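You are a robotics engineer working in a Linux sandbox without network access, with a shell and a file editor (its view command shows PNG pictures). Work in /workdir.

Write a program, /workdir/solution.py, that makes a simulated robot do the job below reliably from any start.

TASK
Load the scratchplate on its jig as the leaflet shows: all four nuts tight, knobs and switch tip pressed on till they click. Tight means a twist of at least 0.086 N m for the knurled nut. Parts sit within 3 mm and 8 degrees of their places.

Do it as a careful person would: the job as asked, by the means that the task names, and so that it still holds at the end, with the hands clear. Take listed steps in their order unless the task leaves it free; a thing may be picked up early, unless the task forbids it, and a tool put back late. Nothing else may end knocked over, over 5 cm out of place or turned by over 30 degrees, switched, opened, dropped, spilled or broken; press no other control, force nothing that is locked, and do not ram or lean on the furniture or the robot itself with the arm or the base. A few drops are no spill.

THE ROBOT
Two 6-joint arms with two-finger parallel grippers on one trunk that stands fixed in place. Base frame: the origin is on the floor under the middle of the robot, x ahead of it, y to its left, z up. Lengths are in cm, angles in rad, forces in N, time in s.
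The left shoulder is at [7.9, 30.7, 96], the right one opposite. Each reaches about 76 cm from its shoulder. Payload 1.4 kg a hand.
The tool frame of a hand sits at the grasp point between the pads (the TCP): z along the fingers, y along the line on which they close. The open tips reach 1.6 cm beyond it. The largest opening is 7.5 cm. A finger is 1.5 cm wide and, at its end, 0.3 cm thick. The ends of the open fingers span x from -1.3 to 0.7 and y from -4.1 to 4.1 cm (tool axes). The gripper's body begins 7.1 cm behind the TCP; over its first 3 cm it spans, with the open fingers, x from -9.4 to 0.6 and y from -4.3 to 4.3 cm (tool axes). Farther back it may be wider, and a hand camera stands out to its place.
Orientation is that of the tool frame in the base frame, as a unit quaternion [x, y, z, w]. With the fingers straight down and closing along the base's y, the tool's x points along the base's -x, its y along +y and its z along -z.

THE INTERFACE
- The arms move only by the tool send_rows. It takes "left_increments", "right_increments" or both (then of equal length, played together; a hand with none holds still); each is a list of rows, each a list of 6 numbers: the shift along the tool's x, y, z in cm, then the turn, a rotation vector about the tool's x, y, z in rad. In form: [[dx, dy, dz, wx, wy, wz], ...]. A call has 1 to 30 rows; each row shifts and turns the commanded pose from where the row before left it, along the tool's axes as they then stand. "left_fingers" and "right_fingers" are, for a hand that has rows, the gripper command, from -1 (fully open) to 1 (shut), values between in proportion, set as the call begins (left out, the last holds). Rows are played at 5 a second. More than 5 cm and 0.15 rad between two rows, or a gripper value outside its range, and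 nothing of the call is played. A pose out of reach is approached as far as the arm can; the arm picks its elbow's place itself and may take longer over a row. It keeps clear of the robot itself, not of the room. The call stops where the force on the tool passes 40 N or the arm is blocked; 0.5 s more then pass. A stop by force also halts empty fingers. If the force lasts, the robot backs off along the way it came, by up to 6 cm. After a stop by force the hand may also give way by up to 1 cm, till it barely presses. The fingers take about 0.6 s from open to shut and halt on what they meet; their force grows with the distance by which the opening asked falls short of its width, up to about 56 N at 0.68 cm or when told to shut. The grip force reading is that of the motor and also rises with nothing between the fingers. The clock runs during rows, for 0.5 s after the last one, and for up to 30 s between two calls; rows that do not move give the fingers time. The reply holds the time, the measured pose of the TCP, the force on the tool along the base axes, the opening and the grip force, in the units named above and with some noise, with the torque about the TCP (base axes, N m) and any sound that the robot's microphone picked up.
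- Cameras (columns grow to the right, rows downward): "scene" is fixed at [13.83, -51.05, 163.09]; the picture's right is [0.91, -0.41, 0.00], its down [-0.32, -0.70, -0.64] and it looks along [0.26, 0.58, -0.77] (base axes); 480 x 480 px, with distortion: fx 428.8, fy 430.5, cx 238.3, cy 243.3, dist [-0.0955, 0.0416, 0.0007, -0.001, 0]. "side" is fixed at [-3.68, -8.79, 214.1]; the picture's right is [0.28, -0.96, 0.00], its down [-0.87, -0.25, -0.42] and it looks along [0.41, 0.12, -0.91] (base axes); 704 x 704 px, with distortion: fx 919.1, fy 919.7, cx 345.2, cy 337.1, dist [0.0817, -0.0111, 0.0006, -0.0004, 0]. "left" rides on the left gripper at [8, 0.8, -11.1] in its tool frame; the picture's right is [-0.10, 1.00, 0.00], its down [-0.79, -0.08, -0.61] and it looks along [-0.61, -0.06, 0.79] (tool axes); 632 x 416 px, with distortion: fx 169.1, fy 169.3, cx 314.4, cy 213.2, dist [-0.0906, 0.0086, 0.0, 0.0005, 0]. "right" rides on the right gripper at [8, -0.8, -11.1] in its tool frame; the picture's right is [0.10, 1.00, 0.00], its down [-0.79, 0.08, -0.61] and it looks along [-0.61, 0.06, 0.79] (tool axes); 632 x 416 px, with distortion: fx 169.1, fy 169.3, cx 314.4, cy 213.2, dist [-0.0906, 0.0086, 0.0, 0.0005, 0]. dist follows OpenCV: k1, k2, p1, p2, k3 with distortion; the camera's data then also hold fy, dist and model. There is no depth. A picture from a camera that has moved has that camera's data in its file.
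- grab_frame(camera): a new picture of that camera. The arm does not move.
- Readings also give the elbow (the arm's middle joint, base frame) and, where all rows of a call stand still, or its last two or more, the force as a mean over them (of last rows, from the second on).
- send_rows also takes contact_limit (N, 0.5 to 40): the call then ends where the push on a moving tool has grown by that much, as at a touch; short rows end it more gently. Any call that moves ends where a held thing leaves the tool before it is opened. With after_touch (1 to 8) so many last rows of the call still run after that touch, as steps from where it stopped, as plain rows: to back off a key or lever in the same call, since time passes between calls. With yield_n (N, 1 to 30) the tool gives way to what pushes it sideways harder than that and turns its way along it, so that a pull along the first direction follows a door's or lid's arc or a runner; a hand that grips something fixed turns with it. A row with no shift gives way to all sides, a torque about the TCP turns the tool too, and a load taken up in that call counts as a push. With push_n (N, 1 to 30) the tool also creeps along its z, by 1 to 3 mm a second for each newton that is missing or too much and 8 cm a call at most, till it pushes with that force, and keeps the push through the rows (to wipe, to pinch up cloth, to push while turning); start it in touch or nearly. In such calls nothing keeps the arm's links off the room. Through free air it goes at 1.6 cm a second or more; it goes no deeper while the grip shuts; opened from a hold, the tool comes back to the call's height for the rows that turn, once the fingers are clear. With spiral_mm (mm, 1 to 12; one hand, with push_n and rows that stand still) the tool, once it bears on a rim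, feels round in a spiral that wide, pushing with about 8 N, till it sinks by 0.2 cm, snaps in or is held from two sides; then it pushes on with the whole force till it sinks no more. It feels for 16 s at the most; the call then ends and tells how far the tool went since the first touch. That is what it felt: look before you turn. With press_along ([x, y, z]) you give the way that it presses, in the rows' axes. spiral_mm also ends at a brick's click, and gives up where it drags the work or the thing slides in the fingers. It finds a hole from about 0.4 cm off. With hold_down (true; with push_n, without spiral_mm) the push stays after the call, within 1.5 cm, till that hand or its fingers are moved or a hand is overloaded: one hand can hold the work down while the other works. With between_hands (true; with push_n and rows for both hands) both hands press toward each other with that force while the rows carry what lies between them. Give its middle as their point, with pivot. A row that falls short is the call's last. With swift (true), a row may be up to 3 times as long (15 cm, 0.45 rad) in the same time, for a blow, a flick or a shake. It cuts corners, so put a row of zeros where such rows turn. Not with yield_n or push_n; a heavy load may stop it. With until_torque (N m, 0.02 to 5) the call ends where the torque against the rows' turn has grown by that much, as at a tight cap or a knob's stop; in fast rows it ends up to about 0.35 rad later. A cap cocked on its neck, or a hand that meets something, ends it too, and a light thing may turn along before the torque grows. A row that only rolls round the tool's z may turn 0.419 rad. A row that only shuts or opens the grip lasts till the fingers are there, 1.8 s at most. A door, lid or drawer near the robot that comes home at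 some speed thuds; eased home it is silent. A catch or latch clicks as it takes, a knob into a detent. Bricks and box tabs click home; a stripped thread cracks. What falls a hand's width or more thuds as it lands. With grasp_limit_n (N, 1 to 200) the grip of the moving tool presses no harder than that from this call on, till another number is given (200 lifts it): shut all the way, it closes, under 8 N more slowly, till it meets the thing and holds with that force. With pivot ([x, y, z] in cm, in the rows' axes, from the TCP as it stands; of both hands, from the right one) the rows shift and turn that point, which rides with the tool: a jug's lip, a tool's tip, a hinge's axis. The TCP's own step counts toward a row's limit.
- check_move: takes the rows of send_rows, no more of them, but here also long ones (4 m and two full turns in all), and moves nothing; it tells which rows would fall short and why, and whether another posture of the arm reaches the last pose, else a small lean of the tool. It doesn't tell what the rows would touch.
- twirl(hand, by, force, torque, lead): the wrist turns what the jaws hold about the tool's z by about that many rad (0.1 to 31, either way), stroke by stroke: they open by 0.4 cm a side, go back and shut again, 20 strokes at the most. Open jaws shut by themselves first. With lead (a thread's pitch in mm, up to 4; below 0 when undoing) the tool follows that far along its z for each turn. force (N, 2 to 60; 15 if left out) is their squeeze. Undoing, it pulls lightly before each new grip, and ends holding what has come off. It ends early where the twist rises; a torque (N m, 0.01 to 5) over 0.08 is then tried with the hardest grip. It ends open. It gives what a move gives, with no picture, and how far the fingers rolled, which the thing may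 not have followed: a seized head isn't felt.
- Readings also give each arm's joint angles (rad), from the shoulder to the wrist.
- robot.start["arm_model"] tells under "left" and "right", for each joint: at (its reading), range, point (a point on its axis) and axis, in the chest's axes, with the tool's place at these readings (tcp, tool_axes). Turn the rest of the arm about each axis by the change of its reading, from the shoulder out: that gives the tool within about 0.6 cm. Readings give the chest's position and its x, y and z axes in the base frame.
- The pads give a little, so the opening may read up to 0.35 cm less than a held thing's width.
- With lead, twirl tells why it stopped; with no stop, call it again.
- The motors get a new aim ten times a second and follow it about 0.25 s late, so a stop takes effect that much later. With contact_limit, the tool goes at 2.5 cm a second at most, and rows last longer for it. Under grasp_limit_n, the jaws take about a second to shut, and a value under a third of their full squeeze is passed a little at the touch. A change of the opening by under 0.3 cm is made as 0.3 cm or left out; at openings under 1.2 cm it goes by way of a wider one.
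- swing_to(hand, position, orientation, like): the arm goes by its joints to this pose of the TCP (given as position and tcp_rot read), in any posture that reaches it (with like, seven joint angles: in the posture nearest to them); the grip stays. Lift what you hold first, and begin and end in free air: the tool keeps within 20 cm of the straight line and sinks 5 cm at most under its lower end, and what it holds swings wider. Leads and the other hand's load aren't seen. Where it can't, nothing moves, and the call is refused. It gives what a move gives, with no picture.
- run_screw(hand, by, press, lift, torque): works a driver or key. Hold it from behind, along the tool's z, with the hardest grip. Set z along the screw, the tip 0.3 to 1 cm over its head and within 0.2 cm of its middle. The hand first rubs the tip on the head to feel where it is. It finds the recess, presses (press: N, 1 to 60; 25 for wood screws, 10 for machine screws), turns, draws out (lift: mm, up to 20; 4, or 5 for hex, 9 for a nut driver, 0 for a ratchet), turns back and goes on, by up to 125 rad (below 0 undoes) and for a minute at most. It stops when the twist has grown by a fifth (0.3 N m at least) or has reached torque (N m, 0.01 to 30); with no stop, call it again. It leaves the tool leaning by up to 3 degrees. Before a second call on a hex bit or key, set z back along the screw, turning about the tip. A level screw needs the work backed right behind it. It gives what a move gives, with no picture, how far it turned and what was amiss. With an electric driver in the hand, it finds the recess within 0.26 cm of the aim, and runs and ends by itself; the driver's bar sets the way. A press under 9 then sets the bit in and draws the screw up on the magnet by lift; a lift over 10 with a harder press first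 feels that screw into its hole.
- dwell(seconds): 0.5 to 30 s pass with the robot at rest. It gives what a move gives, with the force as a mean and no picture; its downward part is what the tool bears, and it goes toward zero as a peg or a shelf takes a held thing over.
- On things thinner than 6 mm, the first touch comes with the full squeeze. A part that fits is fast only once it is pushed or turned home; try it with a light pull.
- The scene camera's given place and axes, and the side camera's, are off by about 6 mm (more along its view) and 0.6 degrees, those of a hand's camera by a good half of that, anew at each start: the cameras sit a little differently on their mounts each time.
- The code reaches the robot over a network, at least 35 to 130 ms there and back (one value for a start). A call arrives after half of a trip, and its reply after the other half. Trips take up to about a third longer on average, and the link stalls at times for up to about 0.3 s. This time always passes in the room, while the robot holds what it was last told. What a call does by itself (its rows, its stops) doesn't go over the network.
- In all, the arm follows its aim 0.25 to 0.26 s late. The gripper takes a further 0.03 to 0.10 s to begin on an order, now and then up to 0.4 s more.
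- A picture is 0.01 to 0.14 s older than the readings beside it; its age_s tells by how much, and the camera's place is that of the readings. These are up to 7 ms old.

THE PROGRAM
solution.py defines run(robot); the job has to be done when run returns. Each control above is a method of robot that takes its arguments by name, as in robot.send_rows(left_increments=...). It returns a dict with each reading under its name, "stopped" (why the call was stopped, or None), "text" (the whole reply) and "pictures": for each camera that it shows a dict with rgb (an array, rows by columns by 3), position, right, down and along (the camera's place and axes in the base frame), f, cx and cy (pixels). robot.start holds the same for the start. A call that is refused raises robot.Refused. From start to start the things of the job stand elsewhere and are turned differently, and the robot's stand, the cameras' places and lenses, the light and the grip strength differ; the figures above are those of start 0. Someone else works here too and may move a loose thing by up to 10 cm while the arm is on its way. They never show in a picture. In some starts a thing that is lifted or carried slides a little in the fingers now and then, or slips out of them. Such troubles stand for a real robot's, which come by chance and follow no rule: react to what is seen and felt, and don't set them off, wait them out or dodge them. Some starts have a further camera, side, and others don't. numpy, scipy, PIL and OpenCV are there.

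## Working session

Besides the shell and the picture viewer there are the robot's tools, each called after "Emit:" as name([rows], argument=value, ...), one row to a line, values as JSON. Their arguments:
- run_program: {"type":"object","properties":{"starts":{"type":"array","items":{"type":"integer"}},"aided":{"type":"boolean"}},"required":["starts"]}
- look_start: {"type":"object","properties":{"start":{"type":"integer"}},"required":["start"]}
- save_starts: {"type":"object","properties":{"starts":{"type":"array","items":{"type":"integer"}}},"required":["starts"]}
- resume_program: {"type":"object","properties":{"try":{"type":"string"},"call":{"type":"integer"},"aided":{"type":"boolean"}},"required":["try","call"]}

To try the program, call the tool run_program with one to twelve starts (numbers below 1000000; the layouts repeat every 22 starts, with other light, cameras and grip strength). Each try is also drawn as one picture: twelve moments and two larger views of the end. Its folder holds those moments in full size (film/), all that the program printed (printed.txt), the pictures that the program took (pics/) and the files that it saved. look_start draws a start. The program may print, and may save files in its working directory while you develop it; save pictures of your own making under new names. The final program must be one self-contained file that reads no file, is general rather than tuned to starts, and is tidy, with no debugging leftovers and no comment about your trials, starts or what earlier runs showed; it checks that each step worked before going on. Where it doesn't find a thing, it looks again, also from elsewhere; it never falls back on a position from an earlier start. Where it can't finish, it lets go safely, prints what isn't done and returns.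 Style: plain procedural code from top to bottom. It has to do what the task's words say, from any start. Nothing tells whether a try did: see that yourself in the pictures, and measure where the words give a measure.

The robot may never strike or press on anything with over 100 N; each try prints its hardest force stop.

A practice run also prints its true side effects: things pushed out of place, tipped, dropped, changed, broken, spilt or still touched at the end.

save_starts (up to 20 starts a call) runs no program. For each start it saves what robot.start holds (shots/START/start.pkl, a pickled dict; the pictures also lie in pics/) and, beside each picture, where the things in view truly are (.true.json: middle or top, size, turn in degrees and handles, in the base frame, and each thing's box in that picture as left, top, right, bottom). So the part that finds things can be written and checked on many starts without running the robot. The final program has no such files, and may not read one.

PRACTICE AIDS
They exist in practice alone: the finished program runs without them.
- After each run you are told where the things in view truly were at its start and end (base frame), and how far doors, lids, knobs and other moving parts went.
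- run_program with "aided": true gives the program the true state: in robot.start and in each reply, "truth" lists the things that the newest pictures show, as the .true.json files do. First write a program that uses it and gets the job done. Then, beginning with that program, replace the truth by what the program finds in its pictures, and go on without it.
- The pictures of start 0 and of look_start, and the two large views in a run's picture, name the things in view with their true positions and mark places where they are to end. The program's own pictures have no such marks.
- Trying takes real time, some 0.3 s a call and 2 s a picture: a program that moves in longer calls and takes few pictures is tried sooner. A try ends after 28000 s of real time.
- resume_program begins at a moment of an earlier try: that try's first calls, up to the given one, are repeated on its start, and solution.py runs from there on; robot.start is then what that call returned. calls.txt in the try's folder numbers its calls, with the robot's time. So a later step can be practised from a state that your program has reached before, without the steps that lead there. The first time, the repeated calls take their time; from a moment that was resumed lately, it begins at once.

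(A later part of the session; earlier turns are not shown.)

```bash
cd /workdir && sed -n 1,60p src/b_see.py && cat src/c_parts.py
```

```text
# ---------------------------------------------------------------- pictures

EDGE_BLEED = 0.2


def project(view, points):
    """Pixels of points given in the camera's frame."""
    k1, k2, p1, p2 = view["dist"][:4]
    depth = np.maximum(points[..., 2], 1e-3)
    x, y = points[..., 0] / depth, points[..., 1] / depth
    r2 = np.minimum(x * x + y * y, 12)
    gain = 1 + k1 * r2 + k2 * r2 * r2
    return np.stack([(x * gain + 2 * p1 * x * y + p2 * (r2 + 2 * x * x)) * view["f"] + view["cx"],
                     (y * gain + p1 * (r2 + 2 * y * y) + 2 * p2 * x * y) * view["fy"] + view["cy"]], -1)


def pixels(view, points):
    """Pixels of bench points."""
    return project(view, apply(inv(view["pose"]), points))


def in_frame(view, spots, border=4):
    height, width = view["rgb"].shape[:2]
    return ((spots[..., 0] > border) & (spots[..., 0] < width - 1 - border)
            & (spots[..., 1] > border) & (spots[..., 1] < height - 1 - border))


def sample(image, spots, method=cv2.INTER_CUBIC):
    grid = np.clip(spots, -1e4, 1e4).astype(np.float32).reshape(len(spots), -1, 2)
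    values = cv2.remap(image, grid, None, method, borderMode=cv2.BORDER_REPLICATE)
    return values.reshape(spots.shape[:-1] + image.shape[2:])


def make_view(picture):
    view = {key: picture[key] for key in ("rgb", "f", "cx", "cy")}
    view["fy"] = picture.get("fy", picture["f"])
    view["dist"] = np.array(picture.get("dist", np.zeros(5)), float)
    view["soft"] = cv2.GaussianBlur(picture["rgb"].astype(np.float32), (0, 0), 0.7)
    u, _, v = np.linalg.svd(np.array([picture["right"], picture["down"], picture["along"]]).T)
    view["given"] = shift(picture["position"])
    view["given"][:3, :3] = u @ v
    view["pose"] = inv(state["bench"]) @ view["given"]
    view["hidden"] = np.zeros(picture["rgb"].shape[:2], np.uint8)
    return view


def find_edges(image, spots, normals, span):
    """The steepest fall of brightness along each normal: its place and its steepness."""
    steps = np.arange(-span - 1, span + 1.01, 0.5)
    profile = sample(image, spots[:, None] + steps[None, :, None] * normals[:, None])
    fall, steps = profile[:, :-2] - profile[:, 2:], steps[1:-1]
    best = np.clip(np.argmax(fall * np.exp(-0.3 * (steps / span) ** 2), 1), 1, len(steps) - 2)
    before, peak, after = (fall[np.arange(len(best)), best + k] for k in (-1, 0, 1))
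    offset = steps[best] + 0.5 * np.clip(0.5 * (before - after) / np.minimum(before - 2 * peak + after, -1e-6), -1, 1)
    return spots + offset[:, None] * normals, np.where(abs(offset) < span, peak, 0)


def edge_normals(view, pose, points, along, outward):


# ------------------------------------------------------------------- parts

def prism(outline, bottom, top, sharp=False):
    """An upright convex solid: its bounding planes and points along its edges."""
    rim = edge_points(outline, 0.0, 0.3)
    sides = np.roll(outline, -1, 0) - outline
    normals = np.c_[sides[:, 1], -sides[:, 0]] / np.linalg.norm(sides, axis=1, keepdims=True)
    planes = np.vstack([np.c_[normals, np.zeros(len(normals)), -(normals * outline).sum(1)],
                        [[0, 0, 1, -top], [0, 0, -1, bottom]]])
    return dict(outline=outline, bottom=bottom, top=top, rim=rim, planes=planes, sharp=sharp)


def stadium(length, width):
    return oblong(length, width, width / 2, count=6)


def rod(diameter, bottom, top):
    return prism(disc(diameter, count=max(12, int(diameter * 11))), bottom, top)


def box(length, width, bottom, top, middle=(0, 0)):
    return prism(oblong(length, width, 0, middle), bottom, top, True)


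SHAPES = {
    "pickup": [prism(stadium(8.36, 2.42), 0, 0.12), prism(stadium(6.47, 1.26), 0.12, 1.7),
               prism(stadium(6.6, 1.39), 1.7, 1.85)],
    "cap": [prism(stadium(6.98, 1.84), 0, 1.82)],
    "switch": [box(1.53, 1.76, 0, 2.53), rod(0.87, 2.53, 3.32), rod(0.38, 3.32, 4.93)],
    "pot": [rod(2.38, 0, 1.3), box(0.9, 1.58, 0, 1.1, (-1.44, 0)), rod(0.86, 1.3, 2.23), rod(0.59, 2.23, 3.63),
            *(box(0.38, 0.26, 0.25, 1.11, (-1.71, y)) for y in (-0.5, 0, 0.5))],
    "jack": [box(2.35, 1.85, 0, 2.18), rod(0.91, 2.18, 3.07)],
    "nut": [rod(1.52, 0, 0.38), rod(0.98, 0.37, 0.38)],
    "knob": [rod(1.9, 0, 1.43)],
    "tip": [rod(0.84, 0, 1.55)],
    "strip": [box(19.3, 2.8, 0, 0.3)],
}


PLATE_OUTLINE = np.array([
    (6.95, 11.4), (6.4, 11.52), (5.7, 11.45), (5.25, 11.22), (4.45, 10.6), (2.95, 10.2), (1.75, 10.13), (-1.2, 10.13),
    (-2.3, 10.28), (-3.65, 10.68), (-4.5, 11.22), (-5.5, 12.12), (-6.2, 12.48), (-6.7, 12.56), (-7.35, 12.44),
    (-7.76, 12.2), (-8.03, 11.8), (-8.13, 11.2), (-7.72, 8.9), (-7.52, 6.5), (-7.52, -5.05), (-7.33, -7.0),
    (-6.9, -8.85), (-6.55, -9.9), (-5.85, -10.9), (-4.95, -11.58), (-4.0, -11.92), (-3.3, -11.98), (-2.2, -11.82),
    (-1.63, -11.52), (-1.2, -10.9), (-0.48, -8.45), (0.08, -7.24), (0.55, -6.9), (1.45, -6.58), (2.05, -6.48),
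    (7.0, -6.37), (7.5, -6.18), (7.88, -5.77), (8.13, -4.5), (8.12, -0.7), (7.78, 9.45), (7.6, 10.75), (7.35, 11.12)])
PLATE_HOLES = [stadium(7.1, 1.92) + slot for slot in SLOTS] + [disc(1.0, stud, 12) for stud in STUDS]
PLATE_THICKNESS = 0.2
SHAPES["plate"] = np.vstack([edge_points(PLATE_OUTLINE, PLATE_THICKNESS * 0.75, 0.6)]
                            + [edge_points(hole, PLATE_THICKNESS * 0.75, 0.35, -1) for hole in PLATE_HOLES])


PLATE_BODIES = [prism(piece[ConvexHull(piece).vertices], 0, PLATE_THICKNESS)
                for piece in (PLATE_OUTLINE[PLATE_OUTLINE[:, 1] > -7.3], PLATE_OUTLINE[19:33])]
JIG_BODY = prism(JIG_OUTLINE, 0, JIG_TOP)


def moved_planes(planes, pose):
    return planes @ inv(pose)


def hull_planes(points):
    return np.unique(ConvexHull(points).equations.round(5), axis=0)


def behind(points, eye, planes, margin=0.03):
    """Which points a convex solid hides from the eye."""
    start, end = points @ planes[:, :3].T + planes[:, 3] + margin, planes[:, :3] @ eye + planes[:, 3] + margin
    share = start / np.where(abs(start - end) < 1e-9, 1e-9, start - end)
    enter = np.where(start > 0, np.where(end > 0, 2, share), 0).max(1)
    leave = np.where((start <= 0) & (end > 0), share, 1).min(1)
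    return enter < leave


def seen_edges(shape, eye):
    """Points, tangents and outward normals of a shape's edges that show from an eye, in its frame."""
    rows = []
    for solid in shape:
        rim = solid["rim"]
        facing = ((eye - rim[:, 0]) * rim[:, 2]).sum(1) > 0
        for height, way in ((solid["top"], 1), (solid["bottom"], -1)):
            edge = rim[facing | (way * (eye[2] - height) > 0)].copy()
            edge[:, 0, 2] = height
            rows.append(edge)
        front = solid["planes"][:-2] @ np.append(eye, 1) > 0
        count = max(1, int((solid["top"] - solid["bottom"]) / 0.25))
        heights = solid["bottom"] + (np.arange(count) + 1) / (count + 1) * (solid["top"] - solid["bottom"])
        for k in np.flatnonzero((front != np.roll(front, 1)) | (front & solid["sharp"])):
            outward = solid["planes"][k, :3] + solid["planes"][:-2][k - 1, :3]
            rows.append([[[*solid["outline"][k], z], [0, 0, 1], outward] for z in heights])
    rows = np.vstack(rows)
    for solid in shape if len(shape) > 1 else ():
        rows = rows[~behind(rows[:, 0], eye, solid["planes"])]
    return rows


def hand_solids(view):
    """The hand's own solids in a view, as planes in the bench frame."""
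    tool = view["pose"] @ inv(view["mount"])
    blocks = [on_finger(block, side, view["opening"]) for block in FINGER_BLOCKS for side in (1, -1)]
    return [moved_planes(hull_planes(block), tool) for block in blocks + BODY_BLOCKS]


def shown_edges(view, shape, pose, others=()):
    """Edges of a shape at a bench pose that neither the hand nor other solids hide in a view."""
    eye = view["pose"][:3, 3]
    rows = shape if isinstance(shape, np.ndarray) else seen_edges(shape, apply(inv(pose), eye))
    points = apply(pose, rows[:, 0])
    if "solids" not in view:
        view["solids"] = hand_solids(view)
    keep = in_frame(view, pixels(view, points)) & (apply(inv(view["pose"]), points)[:, 2] > 1)
    for planes in view["solids"]:
        keep &= ~behind(points, eye, planes, -0.1)
    for planes in others:
        keep &= ~behind(points, eye, planes)
    return rows[keep]


def contrast(view):
    """The picture with its dark tones spread, and the local direction of its edges."""
    if "tones" not in view:
        view["tones"] = 110 * np.log(view["soft"] + 25)
        across, down = (cv2.Sobel(view["tones"], -1, *order) / 8 for order in ((1, 0), (0, 1)))
        grain = np.dstack([(across ** 2 - down ** 2).mean(2), 2 * (across * down).mean(2), (across ** 2 + down ** 2).mean(2)])
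        grain = cv2.GaussianBlur(grain, (0, 0), 0.6)
        view["grain"] = grain[..., :2] / (grain[..., 2:] + 16)
    return view["tones"], view["grain"]


def edge_agreement(view, spots, normals):
    """From -1 to 1 for each spot: how well an edge of the picture runs across the normal there."""
    grain = sample(contrast(view)[1], spots, cv2.INTER_LINEAR)
    return grain[..., 0] * (normals[:, 0] ** 2 - normals[:, 1] ** 2) + grain[..., 1] * 2 * normals[:, 0] * normals[:, 1]


def search_pose(views, shape, poses, others=()):
    """The best of many poses, all near the middle one, by the edges in the views."""
    middle, total, count = poses[len(poses) // 2], np.zeros(len(poses)), 0
    for view in views:
        rows = shown_edges(view, shape, middle, others)
        if len(rows) > 5:
            into = inv(view["pose"]) @ poses
            normals = edge_normals(view, into[len(poses) // 2], *rows.transpose(1, 0, 2))[1]
            spots = project(view, np.einsum("kij,nj->kni", into[:, :3, :3], rows[:, 0]) + into[:, None, :3, 3])
            total += edge_agreement(view, spots, normals).sum(1)
            count += len(rows)
    return poses[np.argmax(total)], total.max() / (count + 10)


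def nearest_edges(view, spots, normals, span):
    """The strongest change of colour along each normal: how far off it is, and its strength."""
    steps = np.arange(-span - 1, span + 1.01, 0.5)
    along = normals[:, ::-1] * [1, -1]
    line = spots[:, None] + steps[None, :, None] * normals[:, None]
    profile = sum(sample(contrast(view)[0], line + k * along[:, None]) for k in (-0.7, 0.7)) / 2
    change, steps = profile[:, 2:] - profile[:, :-2], steps[1:-1]
    strength = np.sqrt((change ** 2).mean(2))
    peaks = (strength[:, 1:-1] >= strength[:, :-2]) & (strength[:, 1:-1] >= strength[:, 2:])
    best = 1 + np.argmax(peaks * np.minimum(strength[:, 1:-1], 25) * np.exp(-(steps[1:-1] / span) ** 2), 1)
    before, peak, after = (strength[np.arange(len(best)), best + k] for k in (-1, 0, 1))
    offset = steps[best] + 0.5 * np.clip(0.5 * (before - after) / np.minimum(before - 2 * peak + after, -1e-6), -1, 1)
    rise = change[np.arange(len(best)), best].mean(1)
    return offset + PART_BLEED * np.tanh(rise / 20), np.where(peaks.any(1), peak, 0)


PART_BLEED = 0.33


def fit_pose(views, shape, pose, spread, others=(), frame=None, spans=(2.5, 2, 1.5, 1.5)):
    """Refine a shape's pose by its edges. spread: how far it may be off, along and about the frame's axes."""
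    frame = pose if frame is None else frame
    spread, offset = np.maximum(spread, 1e-4), np.zeros(6)

    def placed(six):
        return frame @ to_pose(six) @ inv(frame) @ pose

    for span in spans:
        found = []
        for view in views:
            rows = shown_edges(view, shape, placed(offset), others)
            if len(rows) > 5:
                spots, normals = edge_normals(view, inv(view["pose"]) @ placed(offset), *rows.transpose(1, 0, 2))
                away, strength = nearest_edges(view, spots, normals, span)
                found.append((view, rows[:, 0], spots + away[:, None] * normals, normals, strength))
        if not found:
            return pose, 0.0
        trust = np.concatenate([np.clip((strength - 2.5) / 8, 0, 1) for *_, strength in found])

        def misses(six):
            return np.concatenate([((pixels(view, apply(placed(six), points)) - seen) * normals).sum(1)
                                   for view, points, seen, normals, _ in found])

        for _ in range(2):
            miss, slope = jacobian(misses, offset)
            weight = 2 * trust / (1 + (miss / (span / 3.5)) ** 2)
            offset = offset - np.linalg.solve(slope.T @ (weight[:, None] * slope) + np.diag(spread ** -2),
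                                              slope.T @ (weight * miss) + offset / spread ** 2)
    return placed(offset), float((trust * (abs(miss) < 0.6)).sum() / (len(miss) + 5))


# ------------------------------------------------------------ finding them

def tints(view):
    """Lightness, redness and blueness of each pixel, as logarithms, against the green bench top."""
    if "tints" not in view:
        logs = np.log(view["soft"] + 6)
        values = np.dstack([logs.mean(2), logs[..., 0] - logs[..., 1], logs[..., 2] - logs[..., 1]])
        green = values[(view["hidden"] == 0) & (values[..., 1] + values[..., 2] < -0.2) & (values[..., 1] < -0.02)]
        view["tints"] = values - (np.median(green, 0) if len(green) > 500 else np.array([4.6, -0.15, -0.23])).astype(np.float32)
    return view["tints"]


COLOURS = {
    "green": ((0.0, 0.0, 0.0), (0.6, 0.06, 0.06)),
    "cream": ((0.65, 0.24, 0.02), (0.25, 0.06, 0.07)),
    "black": ((-0.9, 0.22, 0.12), (0.5, 0.07, 0.10)),
    "steel": ((0.3, 0.22, 0.08), (0.45, 0.06, 0.09)),
    "brass": ((-0.1, 0.43, -0.55), (0.5, 0.10, 0.25)),
    "shell": ((-0.4, 0.85, -0.28), (0.5, 0.22, 0.25)),
    "coil": ((-1.0, 0.72, -0.55), (0.5, 0.25, 0.35)),
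    "wood": ((0.25, 0.40, -0.25), (0.45, 0.06, 0.09)),
    "amber": ((0.0, 0.66, -0.75), (0.5, 0.14, 0.3)),
}


def likeness(values, colours):
    """From 0 to 1: how much tints look like the nearest of some colours."""
    return np.max([np.exp(-0.3 * (((values - COLOURS[name][0]) / COLOURS[name][1]) ** 2).sum(-1))
                   for name in colours.split()], 0)


# What shows of each kind: colours, height, filled outline, holes in it, weight.
PATCHES = {
    "plate": [("shell", 1.4, PLATE_OUTLINE, PLATE_HOLES, 1.0)],
    "cap": [("cream", 1.8, stadium(7.0, 1.8), [], 1.0)],
    "pickup": [("black coil", 0.3, stadium(8.3, 2.3), [], 0.9), ("steel", 1.9, stadium(6.0, 0.6), [], 0.6)],
    "jack": [("black", 1.9, oblong(2.35, 1.85), [], 0.8), ("steel", 2.8, disc(0.9), [], 0.6)],
    "pot": [("steel", 1.3, disc(2.3), [], 0.8), ("brass", 3.1, disc(0.6), [], 0.5),
            ("brass coil", 1.1, oblong(0.7, 1.5, 0, (-1.55, 0)), [], 0.5)],
    "knob": [("black", 1.3, disc(1.9), [], 1.3)],
    "strip": [("wood brass", 0.3, oblong(19.3, 2.8), [], 1.3)],
    "nut": [("brass", 1.75, disc(1.5), [disc(0.8)], 1.3)],
    "switch": [("steel", 2.55, oblong(1.55, 1.75), [], 0.9), ("steel", 3.2, disc(0.8), [], 0.5)],
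    "tip": [("amber", 0.4, oblong(1.5, 0.7), [], 1.3)],
}
COUNTS = {"plate": 1, "cap": 3, "pickup": 3, "jack": 1, "pot": 2, "knob": 2, "strip": 1, "nut": 4, "switch": 1, "tip": 1}
PERIODS = {"plate": 2 * np.pi, "pot": 2 * np.pi, "tip": 2 * np.pi, "knob": 0.0, "nut": 0.0}
ROUND = ("knob", "nut", "tip")
REST_HEIGHTS = {"plate": 1.2, "nut": 1.32, "tip": 0.42}
CELL = 0.2
LYING = turn(1, np.pi / 2) @ shift(0, 0, -0.78)


def resting(kind, x, y, yaw):
    """Pose of a loose part as it lies about on the bench."""
    return flat(x, y, yaw, REST_HEIGHTS.get(kind, 0.0)) @ (LYING if kind == "tip" else np.eye(4))


def colour_layer(views, colours, height, xs, ys):
    """For a level grid: how much its points look like some colours, in the mean over the views."""
    grid = np.stack([*np.meshgrid(xs, ys, indexing="ij"), np.full((len(xs), len(ys)), height)], -1).astype(np.float32)
    total, weights = 0.0, 2e-5
    for view in views:
        points = apply(inv(view["pose"]), grid)
        spots = project(view, points)
        distance = np.linalg.norm(points, axis=-1)
        valid = (points[..., 2] > 1) & in_frame(view, spots, 2) & (sample(view["hidden"], spots, cv2.INTER_NEAREST) == 0)
        weight = valid * (view["pose"][2, 3] - height) / distance ** 3
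        if colours not in view:
            view[colours] = likeness(tints(view), colours).astype(np.float32)
        total, weights = total + weight * sample(view[colours], spots, cv2.INTER_LINEAR), weights + weight
    return (total / weights).astype(np.float32)


def stencil(outline, holes, yaw):
    """Weights that sum the inside of an outline and subtract a band round it."""
    half = int(np.linalg.norm(outline, axis=1).max() / CELL) + 5
    fine = np.zeros((8 * half + 4,) * 2, np.uint8)
    for shape, value in [(outline, 255)] + [(hole, 0) for hole in holes]:
        spots = (shape @ turn(2, yaw)[:2, :2].T / CELL + half) * 4 + 1.5
        cv2.fillPoly(fine, [np.round(spots[:, ::-1] * 16).astype(np.int32)], value, shift=4)
    band = cv2.dilate(fine, cv2.getStructuringElement(cv2.MORPH_ELLIPSE, (29, 29))) - cv2.dilate(fine, np.ones((5, 5)))
    inside, band = (cv2.resize(mask.astype(np.float32), None, fx=0.25, fy=0.25, interpolation=cv2.INTER_AREA)
                    for mask in (fine, band))
    return inside / inside.sum() - band / band.sum()


def candidates(views, kind, region, count):
    """The places in a region (x from, x to, y from, y to) whose colours look most like a kind."""
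    large = kind in ("plate", "strip")
    margin = 14 if large else 5
    xs, ys = (np.arange(low - margin, high + margin, CELL) for low, high in (region[:2], region[2:]))
    layers = [colour_layer(views, colours, height, xs, ys) for colours, height, *_ in PATCHES[kind]]
    yaws = np.arange(0, PERIODS.get(kind, np.pi) + 1e-3, rad(3 if large else 10))
    best, best_yaw = np.full(layers[0].shape, -9.0), np.zeros(layers[0].shape)
    for yaw in yaws:
        scores = sum(weight * cv2.filter2D(layer, -1, stencil(outline, holes, yaw))
                     for layer, (_, _, outline, holes, weight) in zip(layers, PATCHES[kind]))
        best_yaw[scores > best] = yaw
        best = np.maximum(best, scores)
    edge = int(margin / CELL)
    best[:edge], best[-edge:], best[:, :edge], best[:, -edge:] = -9, -9, -9, -9
    found = []
    for _ in range(count):
        i, j = np.unravel_index(np.argmax(best), best.shape)
        found.append((float(best[i, j]), xs[i], ys[j], best_yaw[i, j]))
        best[max(0, i - 7):i + 8, max(0, j - 7):j + 8] = -9
    return found


def corners(solid):
    return np.vstack([np.c_[solid["outline"], np.full(len(solid["outline"]), z)] for z in (solid["bottom"], solid["top"])])


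def bodies(kind):
    return PLATE_BODIES if kind == "plate" else SHAPES[kind]


def solids(parts, but=None):
    """The parts' convex solids as planes in the bench frame."""
    return [moved_planes(solid["planes"], part["pose"]) for part in parts if part is not but
            for solid in bodies(part["kind"])]


def carry(hand, tool):
    """Move the held part along with the tool."""
    part = state[hand]["held"]
    if part:
        part["pose"] = tool @ part["grip"]


def nearest_views(views, pose, count):
    """The views that show a place best."""
    def worth(view):
        point = apply(inv(view["pose"]), pose[:3, 3] + [0, 0, 1])
        spot = project(view, point)[None]
        clear = point[2] > 1 and in_frame(view, spot, 10)[0] and not sample(view["hidden"], spot, cv2.INTER_NEAREST)[0]
        return clear * view["pose"][2, 3] / norm(point) ** 3
    return [view for view in sorted(views, key=worth, reverse=True)[:count] if worth(view) > 0]


def nudges(pose, reach_by, count, yaws=(0.0,)):
    """Poses on a level grid round one, turned about the upright; the given one is in the middle."""
    steps = np.linspace(-reach_by, reach_by, count)
    x, y, yaw = (grid.ravel() for grid in np.meshgrid(steps, steps, yaws, indexing="ij"))
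    return flat(pose[0, 3] + x, pose[1, 3] + y, yaw) @ shift(-pose[0, 3], -pose[1, 3]) @ pose


def colour_match(views, kind, pose):
    """From 0 to 1: how well the views show a kind's colours at a pose."""
    base = pose @ inv(resting(kind, 0, 0, 0))
    matches, weights = [], []
    for colours, height, outline, holes, weight in PATCHES[kind]:
        middle = outline.mean(0)
        inner = middle + (edge_points(outline, height, 0.4)[:, 0, :2] - middle) * (0.85 if holes else 0.6)
        points = apply(base, np.c_[inner, np.full(len(inner), height)])
        values = []
        for view in views:
            spots = pixels(view, points)
            clear = in_frame(view, spots) & (sample(view["hidden"], spots, cv2.INTER_NEAREST) == 0)
            values += list(likeness(sample(tints(view), spots, cv2.INTER_LINEAR), colours)[clear])
        matches.append(np.mean(values) if values else 0.0)
        weights.append(weight)
    return float(np.average(matches, weights=weights))


LEVEL = np.array([0.2, 0.2, 0.0, 0.0, 0.0, 0.06])


def spot_tip(view, pose):
    """The lying tip's pose near a guess, from the amber blot that it makes; None if there is no such blot."""
    eye, middle = view["pose"][:3, 3], apply(pose, (0, 0, 0.78))
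    across = np.linalg.svd((middle - eye)[None])[2][1:]
    grid = np.stack(np.meshgrid(*[np.arange(-2.2, 2.2, 0.05)] * 2), -1)
    _, redness, blueness = np.moveaxis(sample(tints(view), pixels(view, middle + grid @ across), cv2.INTER_LINEAR), -1, 0)
    count, labels = cv2.connectedComponents(((redness > 0.36) & (blueness < -0.42)).astype(np.uint8))
    blots = [blot for blot in (grid[labels == k] for k in range(1, count)) if 220 < len(blot) < 950]
    if not blots:
        return None
    blot = min(blots, key=lambda blot: norm(blot.mean(0)))
    rays = middle + (blot.mean(0) + np.outer((0, 0.3), np.linalg.eigh(np.cov(blot.T))[1][:, 1])) @ across - eye
    place, ahead = eye + rays * (middle[2] - eye[2]) / rays[:, 2:]
    way = (ahead - place) * np.sign((ahead - place) @ pose[:3, 2])
    return flat(place[0], place[1], np.arctan2(way[1], way[0]), place[2]) @ LYING


def end_darkness(view, pose):
    """How much darker than its side the tip's end toward the camera is, and which end that is (1 is the top)."""
    end = np.sign(apply(inv(pose), view["pose"][:3, 3])[2] - 0.78)
    face = [(x, y, 0.78 + 0.72 * end) for x in (-0.1, 0, 0.1) for y in (-0.1, 0, 0.1)]
    side = [(-0.3, y, z) for y in (-0.1, 0.1) for z in (0.5, 0.8, 1.1)]
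    face, side = (sample(view["soft"], pixels(view, apply(pose, points)))[:, 0].mean() + 6 for points in (face, side))
    return float(np.log(side / face)), end


def pin_down(views, kind, pose, reach_by=0.4, others=(), any_yaw=False):
    """Best pose of a resting part near a guess, and how well its edges and its colours fit."""
    period = PERIODS.get(kind, np.pi)
    yaws = np.linspace(-0.12, 0.12, 7) * (0.4 if kind in ("plate", "strip") else 1) if period else (0.0,)
    about = shift(pose[:3, 3])
    fits = []
    for yaw in np.arange(0, period - 0.01, np.pi if kind == "tip" else np.pi / 12) if any_yaw and period else (0.0,):
        guess = about @ turn(2, yaw) @ inv(about) @ pose
        found, edges = search_pose(views, SHAPES[kind], nudges(guess, reach_by, 2 * int(reach_by / 0.1) + 1, yaws), others)
        fits.append((edges + 0.6 * colour_match(views, kind, found), edges, found))
    _, edges, found = max(fits, key=lambda fit: fit[0])
    found, _ = fit_pose(views, SHAPES[kind], found, LEVEL * [1, 1, 1, 1, 1, period > 0], others, shift(found[:3, 3]))
    return found, edges, colour_match(views, kind, found)


def overlap(kind, pose, part):
    """Whether a kind at a pose would stand where another part is."""
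    points = apply(inv(part["pose"]) @ pose, [corners(solid).mean(0) for solid in bodies(kind)])
    return any((points @ solid["planes"][:-2, :3].T + solid["planes"][:-2, 3]).max(1).min() < 0.3
               for solid in bodies(part["kind"]))


def along_strip(views, strip):
    """The places on the strip whose edges look most like a nut."""
    found = []
    for x in np.arange(-9.0, 9.1, 0.6):
        guess = resting("nut", *apply(strip["pose"], [x, 0, 0])[:2], 0.0)
        pose, edges = search_pose(nearest_views(views, guess, 5), SHAPES["nut"], nudges(guess, 0.3, 7))
        found.append((edges, pose[0, 3], pose[1, 3], 0.0))
    return sorted(found, reverse=True)


def identify(views, kind, known, region):
    """Likely loose parts of a kind that are not among the known ones, with their scores, the best first."""
    strips = [part for part in known if part["kind"] == "strip"]
    if kind == "nut":
        guesses = sum((along_strip(views, strip) for strip in strips), [])
        known = [part for part in known if part["kind"] != "strip"]
    else:
        guesses = candidates(views, kind, region, COUNTS[kind] + 5)
    found = []
    for score, x, y, yaw in guesses:
        pose = resting(kind, x, y, yaw)
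        if score > 0.15 and not any(overlap(kind, pose, part) for part in known + [one for _, one in found]):
            near = nearest_views(views, pose, 5)
            pose, edges, match = pin_down(near, kind, pose, 0.4, [JIG_BODY["planes"]], kind in ("pot", "jack", "switch", "tip"))
            found.append((score + edges + match, dict(kind=kind, pose=pose, placed=False, marks=(score, edges, match))))
    return sorted(found, key=lambda one: -one[0])
```

```bash
cd /workdir && cat src/d_plan.py
```

```text
# ---------------------------------------------------------------- the room

POSTS = [(6.8, 10.4), (7.0, -5.6), (-6.2, 10.4)]
POST_TOP = 3.6
MAP_CELL = 0.1
MAP_X, MAP_Y = np.arange(-45, 30, MAP_CELL), np.arange(-70, 40, MAP_CELL)
MARGINS = (0.1, 0.25, 0.5, 0.9)
BEAM = np.array([[-6, -39, 84], [16, 39, 89]])


def cells(points):
    return (np.clip((points[..., 0] - MAP_X[0]) / MAP_CELL + 0.5, 0, len(MAP_X) - 1).astype(int),
            np.clip((points[..., 1] - MAP_Y[0]) / MAP_CELL + 0.5, 0, len(MAP_Y) - 1).astype(int))


def round_kernel(radius):
    return cv2.getStructuringElement(cv2.MORPH_ELLIPSE, (2 * int(round(radius / MAP_CELL)) + 1,) * 2)


def paint(parts):
    """A map of the heights of the jig and of some parts."""
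    blocks = [(JIG_TOP, JIG_OUTLINE)] + [(POST_TOP, disc(1.2, post)) for post in POSTS]
    for part in parts:
        for solid in bodies(part["kind"]):
            points = apply(part["pose"], corners(solid))
            blocks.append((points[:, 2].max(), points[:, :2]))
    heights = np.zeros((len(MAP_X), len(MAP_Y)), np.float32)
    for height, outline in sorted(blocks, key=lambda block: block[0]):
        spots = np.round((outline - [MAP_X[0], MAP_Y[0]])[:, ::-1] / MAP_CELL * 16).astype(np.int32)
        cv2.fillConvexPoly(heights, cv2.convexHull(spots), float(height), shift=4)
    return heights


def map_room(views):
    """Find the bare bench top, the wall at its side, and what else stands on it."""
    layers = [colour_layer([view], "green", 0.0, MAP_X[::4], MAP_Y[::4]) for view in views]
    green = cv2.resize(np.sort(layers, 0)[-2], (len(MAP_Y), len(MAP_X))) > 0.45
    near = (MAP_X > -22) & (MAP_X < 5)
    state["wall"] = MAP_Y[green[near].mean(0) > 0.4].max(initial=14.0) + 0.3
    front = MAP_X[green[:, (MAP_Y > -40) & (MAP_Y < 14)].mean(1) > 0.5].min(initial=-10.0)
    known = cv2.dilate(paint(state["parts"]), round_kernel(1.5)) + cv2.dilate(paint([]), round_kernel(4.0)) > 0
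    other = (~green & ~known & (MAP_X > front + 1.5)[:, None] & (MAP_Y < state["wall"] - 1.5)).astype(np.uint8)
    thin, bulky = (cv2.morphologyEx(other, cv2.MORPH_OPEN, round_kernel(radius)) for radius in (0.4, 1.5))
    state["stand"] = paint([part for part in state["parts"] if part["kind"] == "plate"]) > paint([])
    state["ground"] = np.minimum(2.5 * MAP_CELL * cv2.distanceTransform(bulky, cv2.DIST_L2, 3)
                                 + np.float32(0.7) * thin, 14)
    state["ground"][:, MAP_Y > state["wall"]] = 99
    loose = [part for part in state["parts"] if part["kind"] not in ("plate", "strip")]
    state["bare"] = green | (cv2.dilate(paint(loose) - paint([]), round_kernel(1.0)) > 0) & (state["ground"] == 0)


def height_maps(but=None):
    """Heights of everything but one part, widened by each of the margins."""
    heights = np.maximum(state["ground"], paint([part for part in state["parts"] if part is not but]))
    return [cv2.dilate(heights, round_kernel(margin)) for margin in MARGINS]


def finger_probes(levels, spacing):
    rows = []
    for z in levels:
        back, thick = (np.interp(-z, (-1.6, 1.16, 4.84, 7), values)
                       for values in ((-0.5, -2.9, -6.3, -7.5), (0.28, 0.76, 2.3, 2.6)))
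        rows += [(0.63, 0, z), (0.63, thick / 2, z), (back, 0, z)]
        rows += [(0.63 + share * (back - 0.63), thick + share * (0.28 - thick), z)
                 for share in np.linspace(0, 1, int((0.63 - back) / spacing) + 2)]
    return np.array(rows)


TIP_PROBES = finger_probes((1.6, 1.3, 1.0, 0.6, 0.2, -0.3, -0.8, -1.4), 0.3)
ROOT_PROBES = finger_probes(np.arange(-2.0, -7.0, -0.8), 0.9)
BODY_PROBES = np.array([(x, y, z) for x in np.linspace(0.7, -9.4, 7) for y in np.linspace(-4.6, 4.6, 7) for z in (-7, -10.2)]
                       + [(x, y, z) for x in (3, 5, 6.5, 8, 9.7) for y in (-2, 0, 2) for z in (-9.3, -11, -13)])


def clearance(poses, opening, maps, extra=np.zeros((0, 3))):
    """How many of the margins the hand, and extra points in its frame, keep at each pose."""
    def clear(points, layers, gap):
        spots = np.einsum("kij,nj->kni", poses[:, :3, :3], points) + poses[:, None, :3, 3]
        index = cells(spots)
        return sum((spots[..., 2] > layer[index] + gap).all(1).astype(int) for layer in layers)

    tips, roots = (np.vstack([on_finger(probes, side, opening) for side in (1, -1)]) for probes in (TIP_PROBES, ROOT_PROBES))
    return (clear(np.vstack([tips, extra]), maps[:3], 0.02) * clear(roots, maps[2:3], 0.2)
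            * clear(BODY_PROBES, maps[3:], 0.5))


def arm_room(hand, poses):
    """The arm's slack at bench poses; negative also where it would meet the wall or the robot."""
    reads = read_pose(hand, poses)
    azimuth, _, _, _, _, _ = np.moveaxis(joints := inverse(hand, reads)[0], -1, 0)
    link = shift(apply(reads, WRIST)) @ turn(2, azimuth) @ turn(1, joints[:, 1:4].sum(1) - np.pi)
    balls = [(apply(link, point), radius) for point, radius in (((0, 0, 0), 3.8), ((4.5, 0, 0), 4.0), ((0, 0, 7.4), 4.5))]
    balls += [(apply(reads, (8, 0, -11.1)), 2.6)] + [(apply(reads, (x, y, -8.5)), 2.0) for x in (0, -8.5) for y in (-4, 4)]
    room, bench = slack(hand, reads), inv(state["bench"] @ to_pose(state[hand]["errors"][:6]))
    for middle, radius in balls:
        to_beam = np.linalg.norm(middle - np.clip(middle, *BEAM), axis=1) - radius - 1.0
        to_wall = state["wall"] - apply(bench, middle)[:, 1] - radius
        room = np.minimum(room, 0.15 * np.minimum(to_beam, to_wall + 0.5))
    return room


def raised(pose, by):
    return shift(0, 0, by) @ pose


def merit(hand, poses, opening, maps):
    """How good tool poses are to come down to; minus infinity where they are not possible."""
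    scores = np.full(len(poses), -np.inf)
    room = arm_room(hand, poses)
    good = np.flatnonzero(room > 0.08)
    if len(good):
        room = np.minimum(room[good], arm_room(hand, raised(poses[good], 6)) + 0.05)
        margins = clearance(poses[good], opening, maps) * (room > 0.08)
        scores[good] = np.array([-np.inf, -2.0, -0.7, 0.0])[margins] + 5 * (np.minimum(room, 0.4) - 0.4)
    return scores


# ------------------------------------------------------------------ travel

PARKING = {"left": (28, 30, 95), "right": (28, -38, 95)}


def outward(hand, point):
    """The heading from an arm's shoulder to a bench point."""
    way = np.asarray(point)[:2] - apply(inv(state["bench"]), [6, 30 * SIDE[hand], 96])[:2]
    return np.arctan2(way[1], way[0])


def easiest(hand, corner, heading=None):
    """The pose at a place that the arm takes most easily."""
    leans = np.arange(-0.5, 0.9, 0.1)
    poses = hand_pose(corner, outward(hand, corner) if heading is None else heading, leans)
    return poses[np.argmax(np.minimum(arm_room(hand, poses), 0.45) - 0.1 * abs(leans - 0.15))]


def held_probes(hand):
    part = state[hand]["held"]
    if part is None:
        return np.zeros((0, 3))
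    return apply(part["grip"], np.vstack([edge_points(solid["outline"], solid["bottom"], 0.5)[:, 0]
                                          for solid in bodies(part["kind"])]))


def travel(hand, goal, opening=None, settled=True):
    """Go straight up, across at a safe height and straight down to a pose."""
    arm = state[hand]
    start, maps, extra = arm["aim"], height_maps(arm["held"]), held_probes(hand)
    a, b = corner_of(start), corner_of(goal)
    width = max(reading(hand, "gripper_width"), opening or 0)
    floor = min(0.03, arm_room(hand, np.array([start, goal])).min() - 0.03)
    for height in (0, 4, 5.5, 7, 8.5, 10, 12, 15):
        up, over = raised(start, max(0, height - a[2])), raised(goal, max(0, height - b[2]))
        detours = [[easiest(hand, corner_of(up) * (1 - share) + corner_of(over) * share)] for share in (0.5, 0.0, 1.0)]
        for via in [[]] + detours + [detours[1] + detours[2]]:
            stops = [up] + via + [over]
            path = np.array(sum((between(p, q, 0.7) for p, q in zip(stops, stops[1:])), []))
            if arm_room(hand, path).min() > floor and clearance(raised(path, -0.7), width, maps, extra).min() == 3:
                poses = [up, up] * int(height > a[2]) + via + [over] + [over, goal] * int(height > b[2])
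                arm["parked"] = False
                if not (settle(hand, *poses, within=0.15, opening=opening) if settled else move(hand, *poses, opening=opening)):
                    raise Trouble("the arm was stopped on its way")
                return
    raise Trouble("there is no free way")


def park(hand):
    """Put an arm up and out of the other one's way."""
    if not state[hand]["parked"]:
        goal = true_pose(hand, hand_pose(PARKING[hand], 0, 0))
        here = state[hand]["aim"]
        lifted = raised(here, max(0, 12 - corner_of(here)[2]))
        move(hand, lifted, easiest(hand, (corner_of(lifted) + corner_of(goal)) / 2), goal, step=4)
        state[hand]["parked"] = True


# ------------------------------------------------------------------- grips

PAD = np.array([(0.62, 0, 1.6), (-0.49, 0, 1.57), (-1.3, 0, 0.64), (-1.3, 0, -1.16), (0.64, 0, -1.16)])
ALONG, ACROSS, ANY_WAY = (0, np.pi), (-np.pi / 2, np.pi / 2), np.arange(24) * np.pi / 12

LEANS = (*np.arange(-0.6, 0.65, 0.1), 0.7, 0.75, 0.8, 0.85, 0.9, 1.0)
OFF_MIDDLE = (0, -1.2, 1.2, -2.0, 2.0, -2.6, 2.6)

# Where each kind may be held: the place (x, y), the lowest point of the fingers, the height of the contact,
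# the width, the headings, and how much worse it is than the best grip.
GRIPS = {
    "pickup": [(x, 0, 0.65, 1.55, 1.39, ALONG, 0.5 * abs(x)) for x in OFF_MIDDLE] + [(0, 0, 0.65, 1.55, 6.6, ACROSS, 1.5)],
    "cap": [(x, 0, 0.6, 1.3, 1.84, ALONG, 0.5 * abs(x)) for x in OFF_MIDDLE] + [(0, 0, 0.6, 1.3, 6.98, ACROSS, 2.0)],
    "switch": [(0, 0, 1.75, 2.25, 1.76, ALONG, 0), (0, 0, 1.75, 2.25, 1.53, ACROSS, 0), (0, 0, 2.62, 3.0, 0.87, ANY_WAY, 1.2)],
    "jack": [(0, 0, 1.4, 1.9, 1.85, ALONG, 0), (0, 0, 1.4, 1.9, 2.35, ACROSS, 0), (0, 0, 2.28, 2.7, 0.91, ANY_WAY, 1.2)],
    "pot": [(0, 0, 0.55, 1.0, 2.38, np.add.outer(ALONG, (-0.4, -0.2, 0, 0.2, 0.4)).ravel(), 0),
            (0, 0, 1.42, 1.9, 0.86, ANY_WAY, 0.5)],
    "plate": [(0.4, 4.8, -0.3, 0.1, 3.68, (0,), 0.3), (0.4, -0.8, -0.3, 0.1, 3.68, (0,), 0)],
    "nut": [(0, 0, -0.2, 0.2, 1.52, ANY_WAY, 0), (0, 0, 0.04, 0.25, 1.52, ANY_WAY, 0.6)],
    "knob": [(0, 0, 0.35, 0.8, 1.9, ANY_WAY, 0)],
    "tip": [(0, 0, 0.5, 0.9, 0.84, ANY_WAY, 0)],
}


def pad_pose(lean, floor, contact):
    """Tool pose, heading along x, whose pads end at a floor and have their middle on the z axis at the contact."""
    pose = hand_pose((0, 0, 0), 0, lean)
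    outline = apply(pose, PAD)
    pose, outline = raised(pose, floor - outline[:, 2].min()), outline + [0, 0, floor - outline[:, 2].min()]
    crossings = [p[0] + (q[0] - p[0]) * (contact - p[2]) / (q[2] - p[2])
                 for p, q in zip(outline, np.roll(outline, -1, 0)) if (p[2] - contact) * (q[2] - contact) < 0]
    lowest = outline[outline[:, 2] < floor + (contact - floor) / 3, 0].mean()
    return shift(-(0.7 * np.mean(crossings) + 0.3 * lowest), 0, 0) @ pose


def grips(kind, tight):
    """Ways to hold a kind: tool poses in its frame, widths and merits. tight adds poorer ones for narrow places."""
    offsets = [(0, 0)] + [(-0.33, 0), (0.3, 0), (0, 0.35), (-0.33, 0.35)] * tight
    rows = [(flat(x, y, heading) @ shift(forth, 0, up) @ pad_pose(lean, floor, contact), width,
             -worse - 0.8 * abs(lean - 0.15) - 2 * (abs(forth) + up))
            for x, y, floor, contact, width, headings, worse in GRIPS[kind] for forth, up in offsets if up < contact - floor
            for lean in LEANS for heading in headings]
    if kind == "tip":
        rows += [(inv(LYING) @ flat(0, 0, heading) @ pad_pose(lean, -0.36, 0.0), 0.84, -0.5)
                 for lean in np.arange(-0.7, 0.9, 0.05) for heading in ALONG]
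    return [np.array(column) for column in zip(*rows)]


def merits(hand, poses, openings, maps):
    scores = np.zeros(len(poses))
    for opening in np.unique(openings):
        scores[openings == opening] = merit(hand, poses[openings == opening], min(opening, FULL_OPENING), maps)
    return scores


def approaches(hand, kind, pose, ways, maps):
    """For each way to hold a part at a pose: the merit, the tool's pose and its opening when it comes down.

    A long part may also be met with the hand rolled to one side; it rights itself between the pads."""
    poses, widths, _ = ways
    options = [(0.0, poses, widths + 1.1), (-0.8, poses, widths + 0.6)]
    options += [(np.where(widths < 3, -2.0, -np.inf), poses @ shift(0, aside, 0), widths + 1.2) for aside in (-0.48, 0.48)]
    for bank in (-0.4, -0.22, 0.22, 0.4) if kind in ("pickup", "cap") else ():
        rolled = shift(0, 0, 1.4 + 0.3 * abs(bank)) @ turn(0, bank) @ shift(0, 0, -1.4) @ poses
        options.append((np.where(widths < 3, -0.8 - 3 * abs(bank), -np.inf), rolled, widths + 1.2))
    scores = np.array([bonus + merits(hand, pose @ tools, openings, maps) for bonus, tools, openings in options])
    best = np.argmax(scores, 0), np.arange(len(poses))
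    return scores[best], *(np.array([option[k] for option in options])[best] for k in (1, 2))


def twins(kind, pose):
    """The poses in which a kind looks the same."""
    return pose @ turn(2, np.arange(0, 2 * np.pi - 0.01, np.pi / 12 if kind in ROUND else PERIODS.get(kind, np.pi)))


def best_move(hand, start, targets, ways, maps):
    """The best way from some approaches to one of some targets; its merit is minus infinity if there is none."""
    scores, tools, openings = start
    usable = np.flatnonzero(np.isfinite(scores))
    best = dict(merit=-np.inf)
    for target in targets if len(usable) else ():
        total = (scores + ways[2])[usable] + merits(hand, target @ ways[0][usable], ways[1][usable] + 0.6, maps)
        if total.max() > best["merit"]:
            k = usable[np.argmax(total)]
            best = dict(merit=total.max(), hand=hand, approach=tools[k], opening=min(openings[k], FULL_OPENING),
                        grip=ways[0][k], width=ways[1][k], target=target)
    return best


def free_spots(kind, maps, near):
    """Bare places on the bench where a kind can be set down, spread out and the nearest first."""
    size = max(np.linalg.norm(corners(solid)[:, :2], axis=1).max() for solid in bodies(kind))
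    room = cv2.distanceTransform((state["bare"] & (maps[0] == 0)).astype(np.uint8), cv2.DIST_L2, 3) * MAP_CELL
    spots = np.stack(np.meshgrid(MAP_X[::5], MAP_Y[::5], indexing="ij"), -1)[room[::5, ::5] > size + 0.4]
    costs = np.linalg.norm(spots - near, axis=1) - 5 * np.minimum(room[cells(spots)] - size, 2.0)
    chosen = []
    for spot in spots[np.argsort(costs)]:
        if all(norm(spot - other) > 6 for other in chosen) and len(chosen) < 10:
            chosen.append(spot)
    return chosen


def stops(part, maps):
    """Groups of poses in which a part can be set down on its way, the likeliest group first."""
    kind = part["kind"]
    if kind == "plate":
        x, y = part["pose"][:2, 3]
        ways = [(dx, dy) for dx in np.arange(0, -10, -1.0) for dy in (0, 1, 2)]
        return [[resting(kind, x + dx, y + dy, yaw) for yaw in (0, -0.15, -0.3)]
                for dx, dy in sorted(ways, key=lambda way: way[0] ** 2 + 5 * way[1] ** 2)]
    return [[resting(kind, *spot, yaw) for yaw in np.arange(0, PERIODS.get(kind, np.pi) + 0.01, np.pi / 6)]
            for spot in free_spots(kind, maps, (-18, -5))]


def plan_move(part, target, tight=False):
    """The next move that brings a part to a target: straight there, or to a place where it can be taken anew."""
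    kind, maps = part["kind"], height_maps(part)
    ways, targets = grips(kind, tight), twins(kind, target)
    starts = {hand: approaches(hand, kind, part["pose"], ways, maps) for hand in SIDE}
    plan = dict(best_move("left", starts["left"], targets, ways, maps), final=True)
    for group in stops(part, maps) if plan["merit"] < -2.5 else ():
        for stop in group:
            firsts = [best_move(hand, starts[hand], [stop] if kind == "tip" else twins(kind, stop), ways, maps) for hand in SIDE]
            first = max(firsts, key=lambda option: option["merit"] - 0.3 * (option.get("hand") == "right"))
            if first["merit"] - 1.0 > plan["merit"]:
                onward = max(best_move("left", approaches("left", kind, stop, ways, maps), targets, ways, maps)["merit"], -9)
                total = min(first["merit"], onward) + 0.3 * max(first["merit"], onward) - 1.0
                if total > plan["merit"]:
                    plan = dict(first, merit=total, final=False, onward=onward)
        if plan.get("onward", -9) > -1.6 and plan["merit"] > -8.0:
            break
    if plan["merit"] < -5 and not tight:
        return plan_move(part, target, True)
    if not np.isfinite(plan["merit"]):
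        raise Trouble("no way was found to take the " + kind)
    return plan
```

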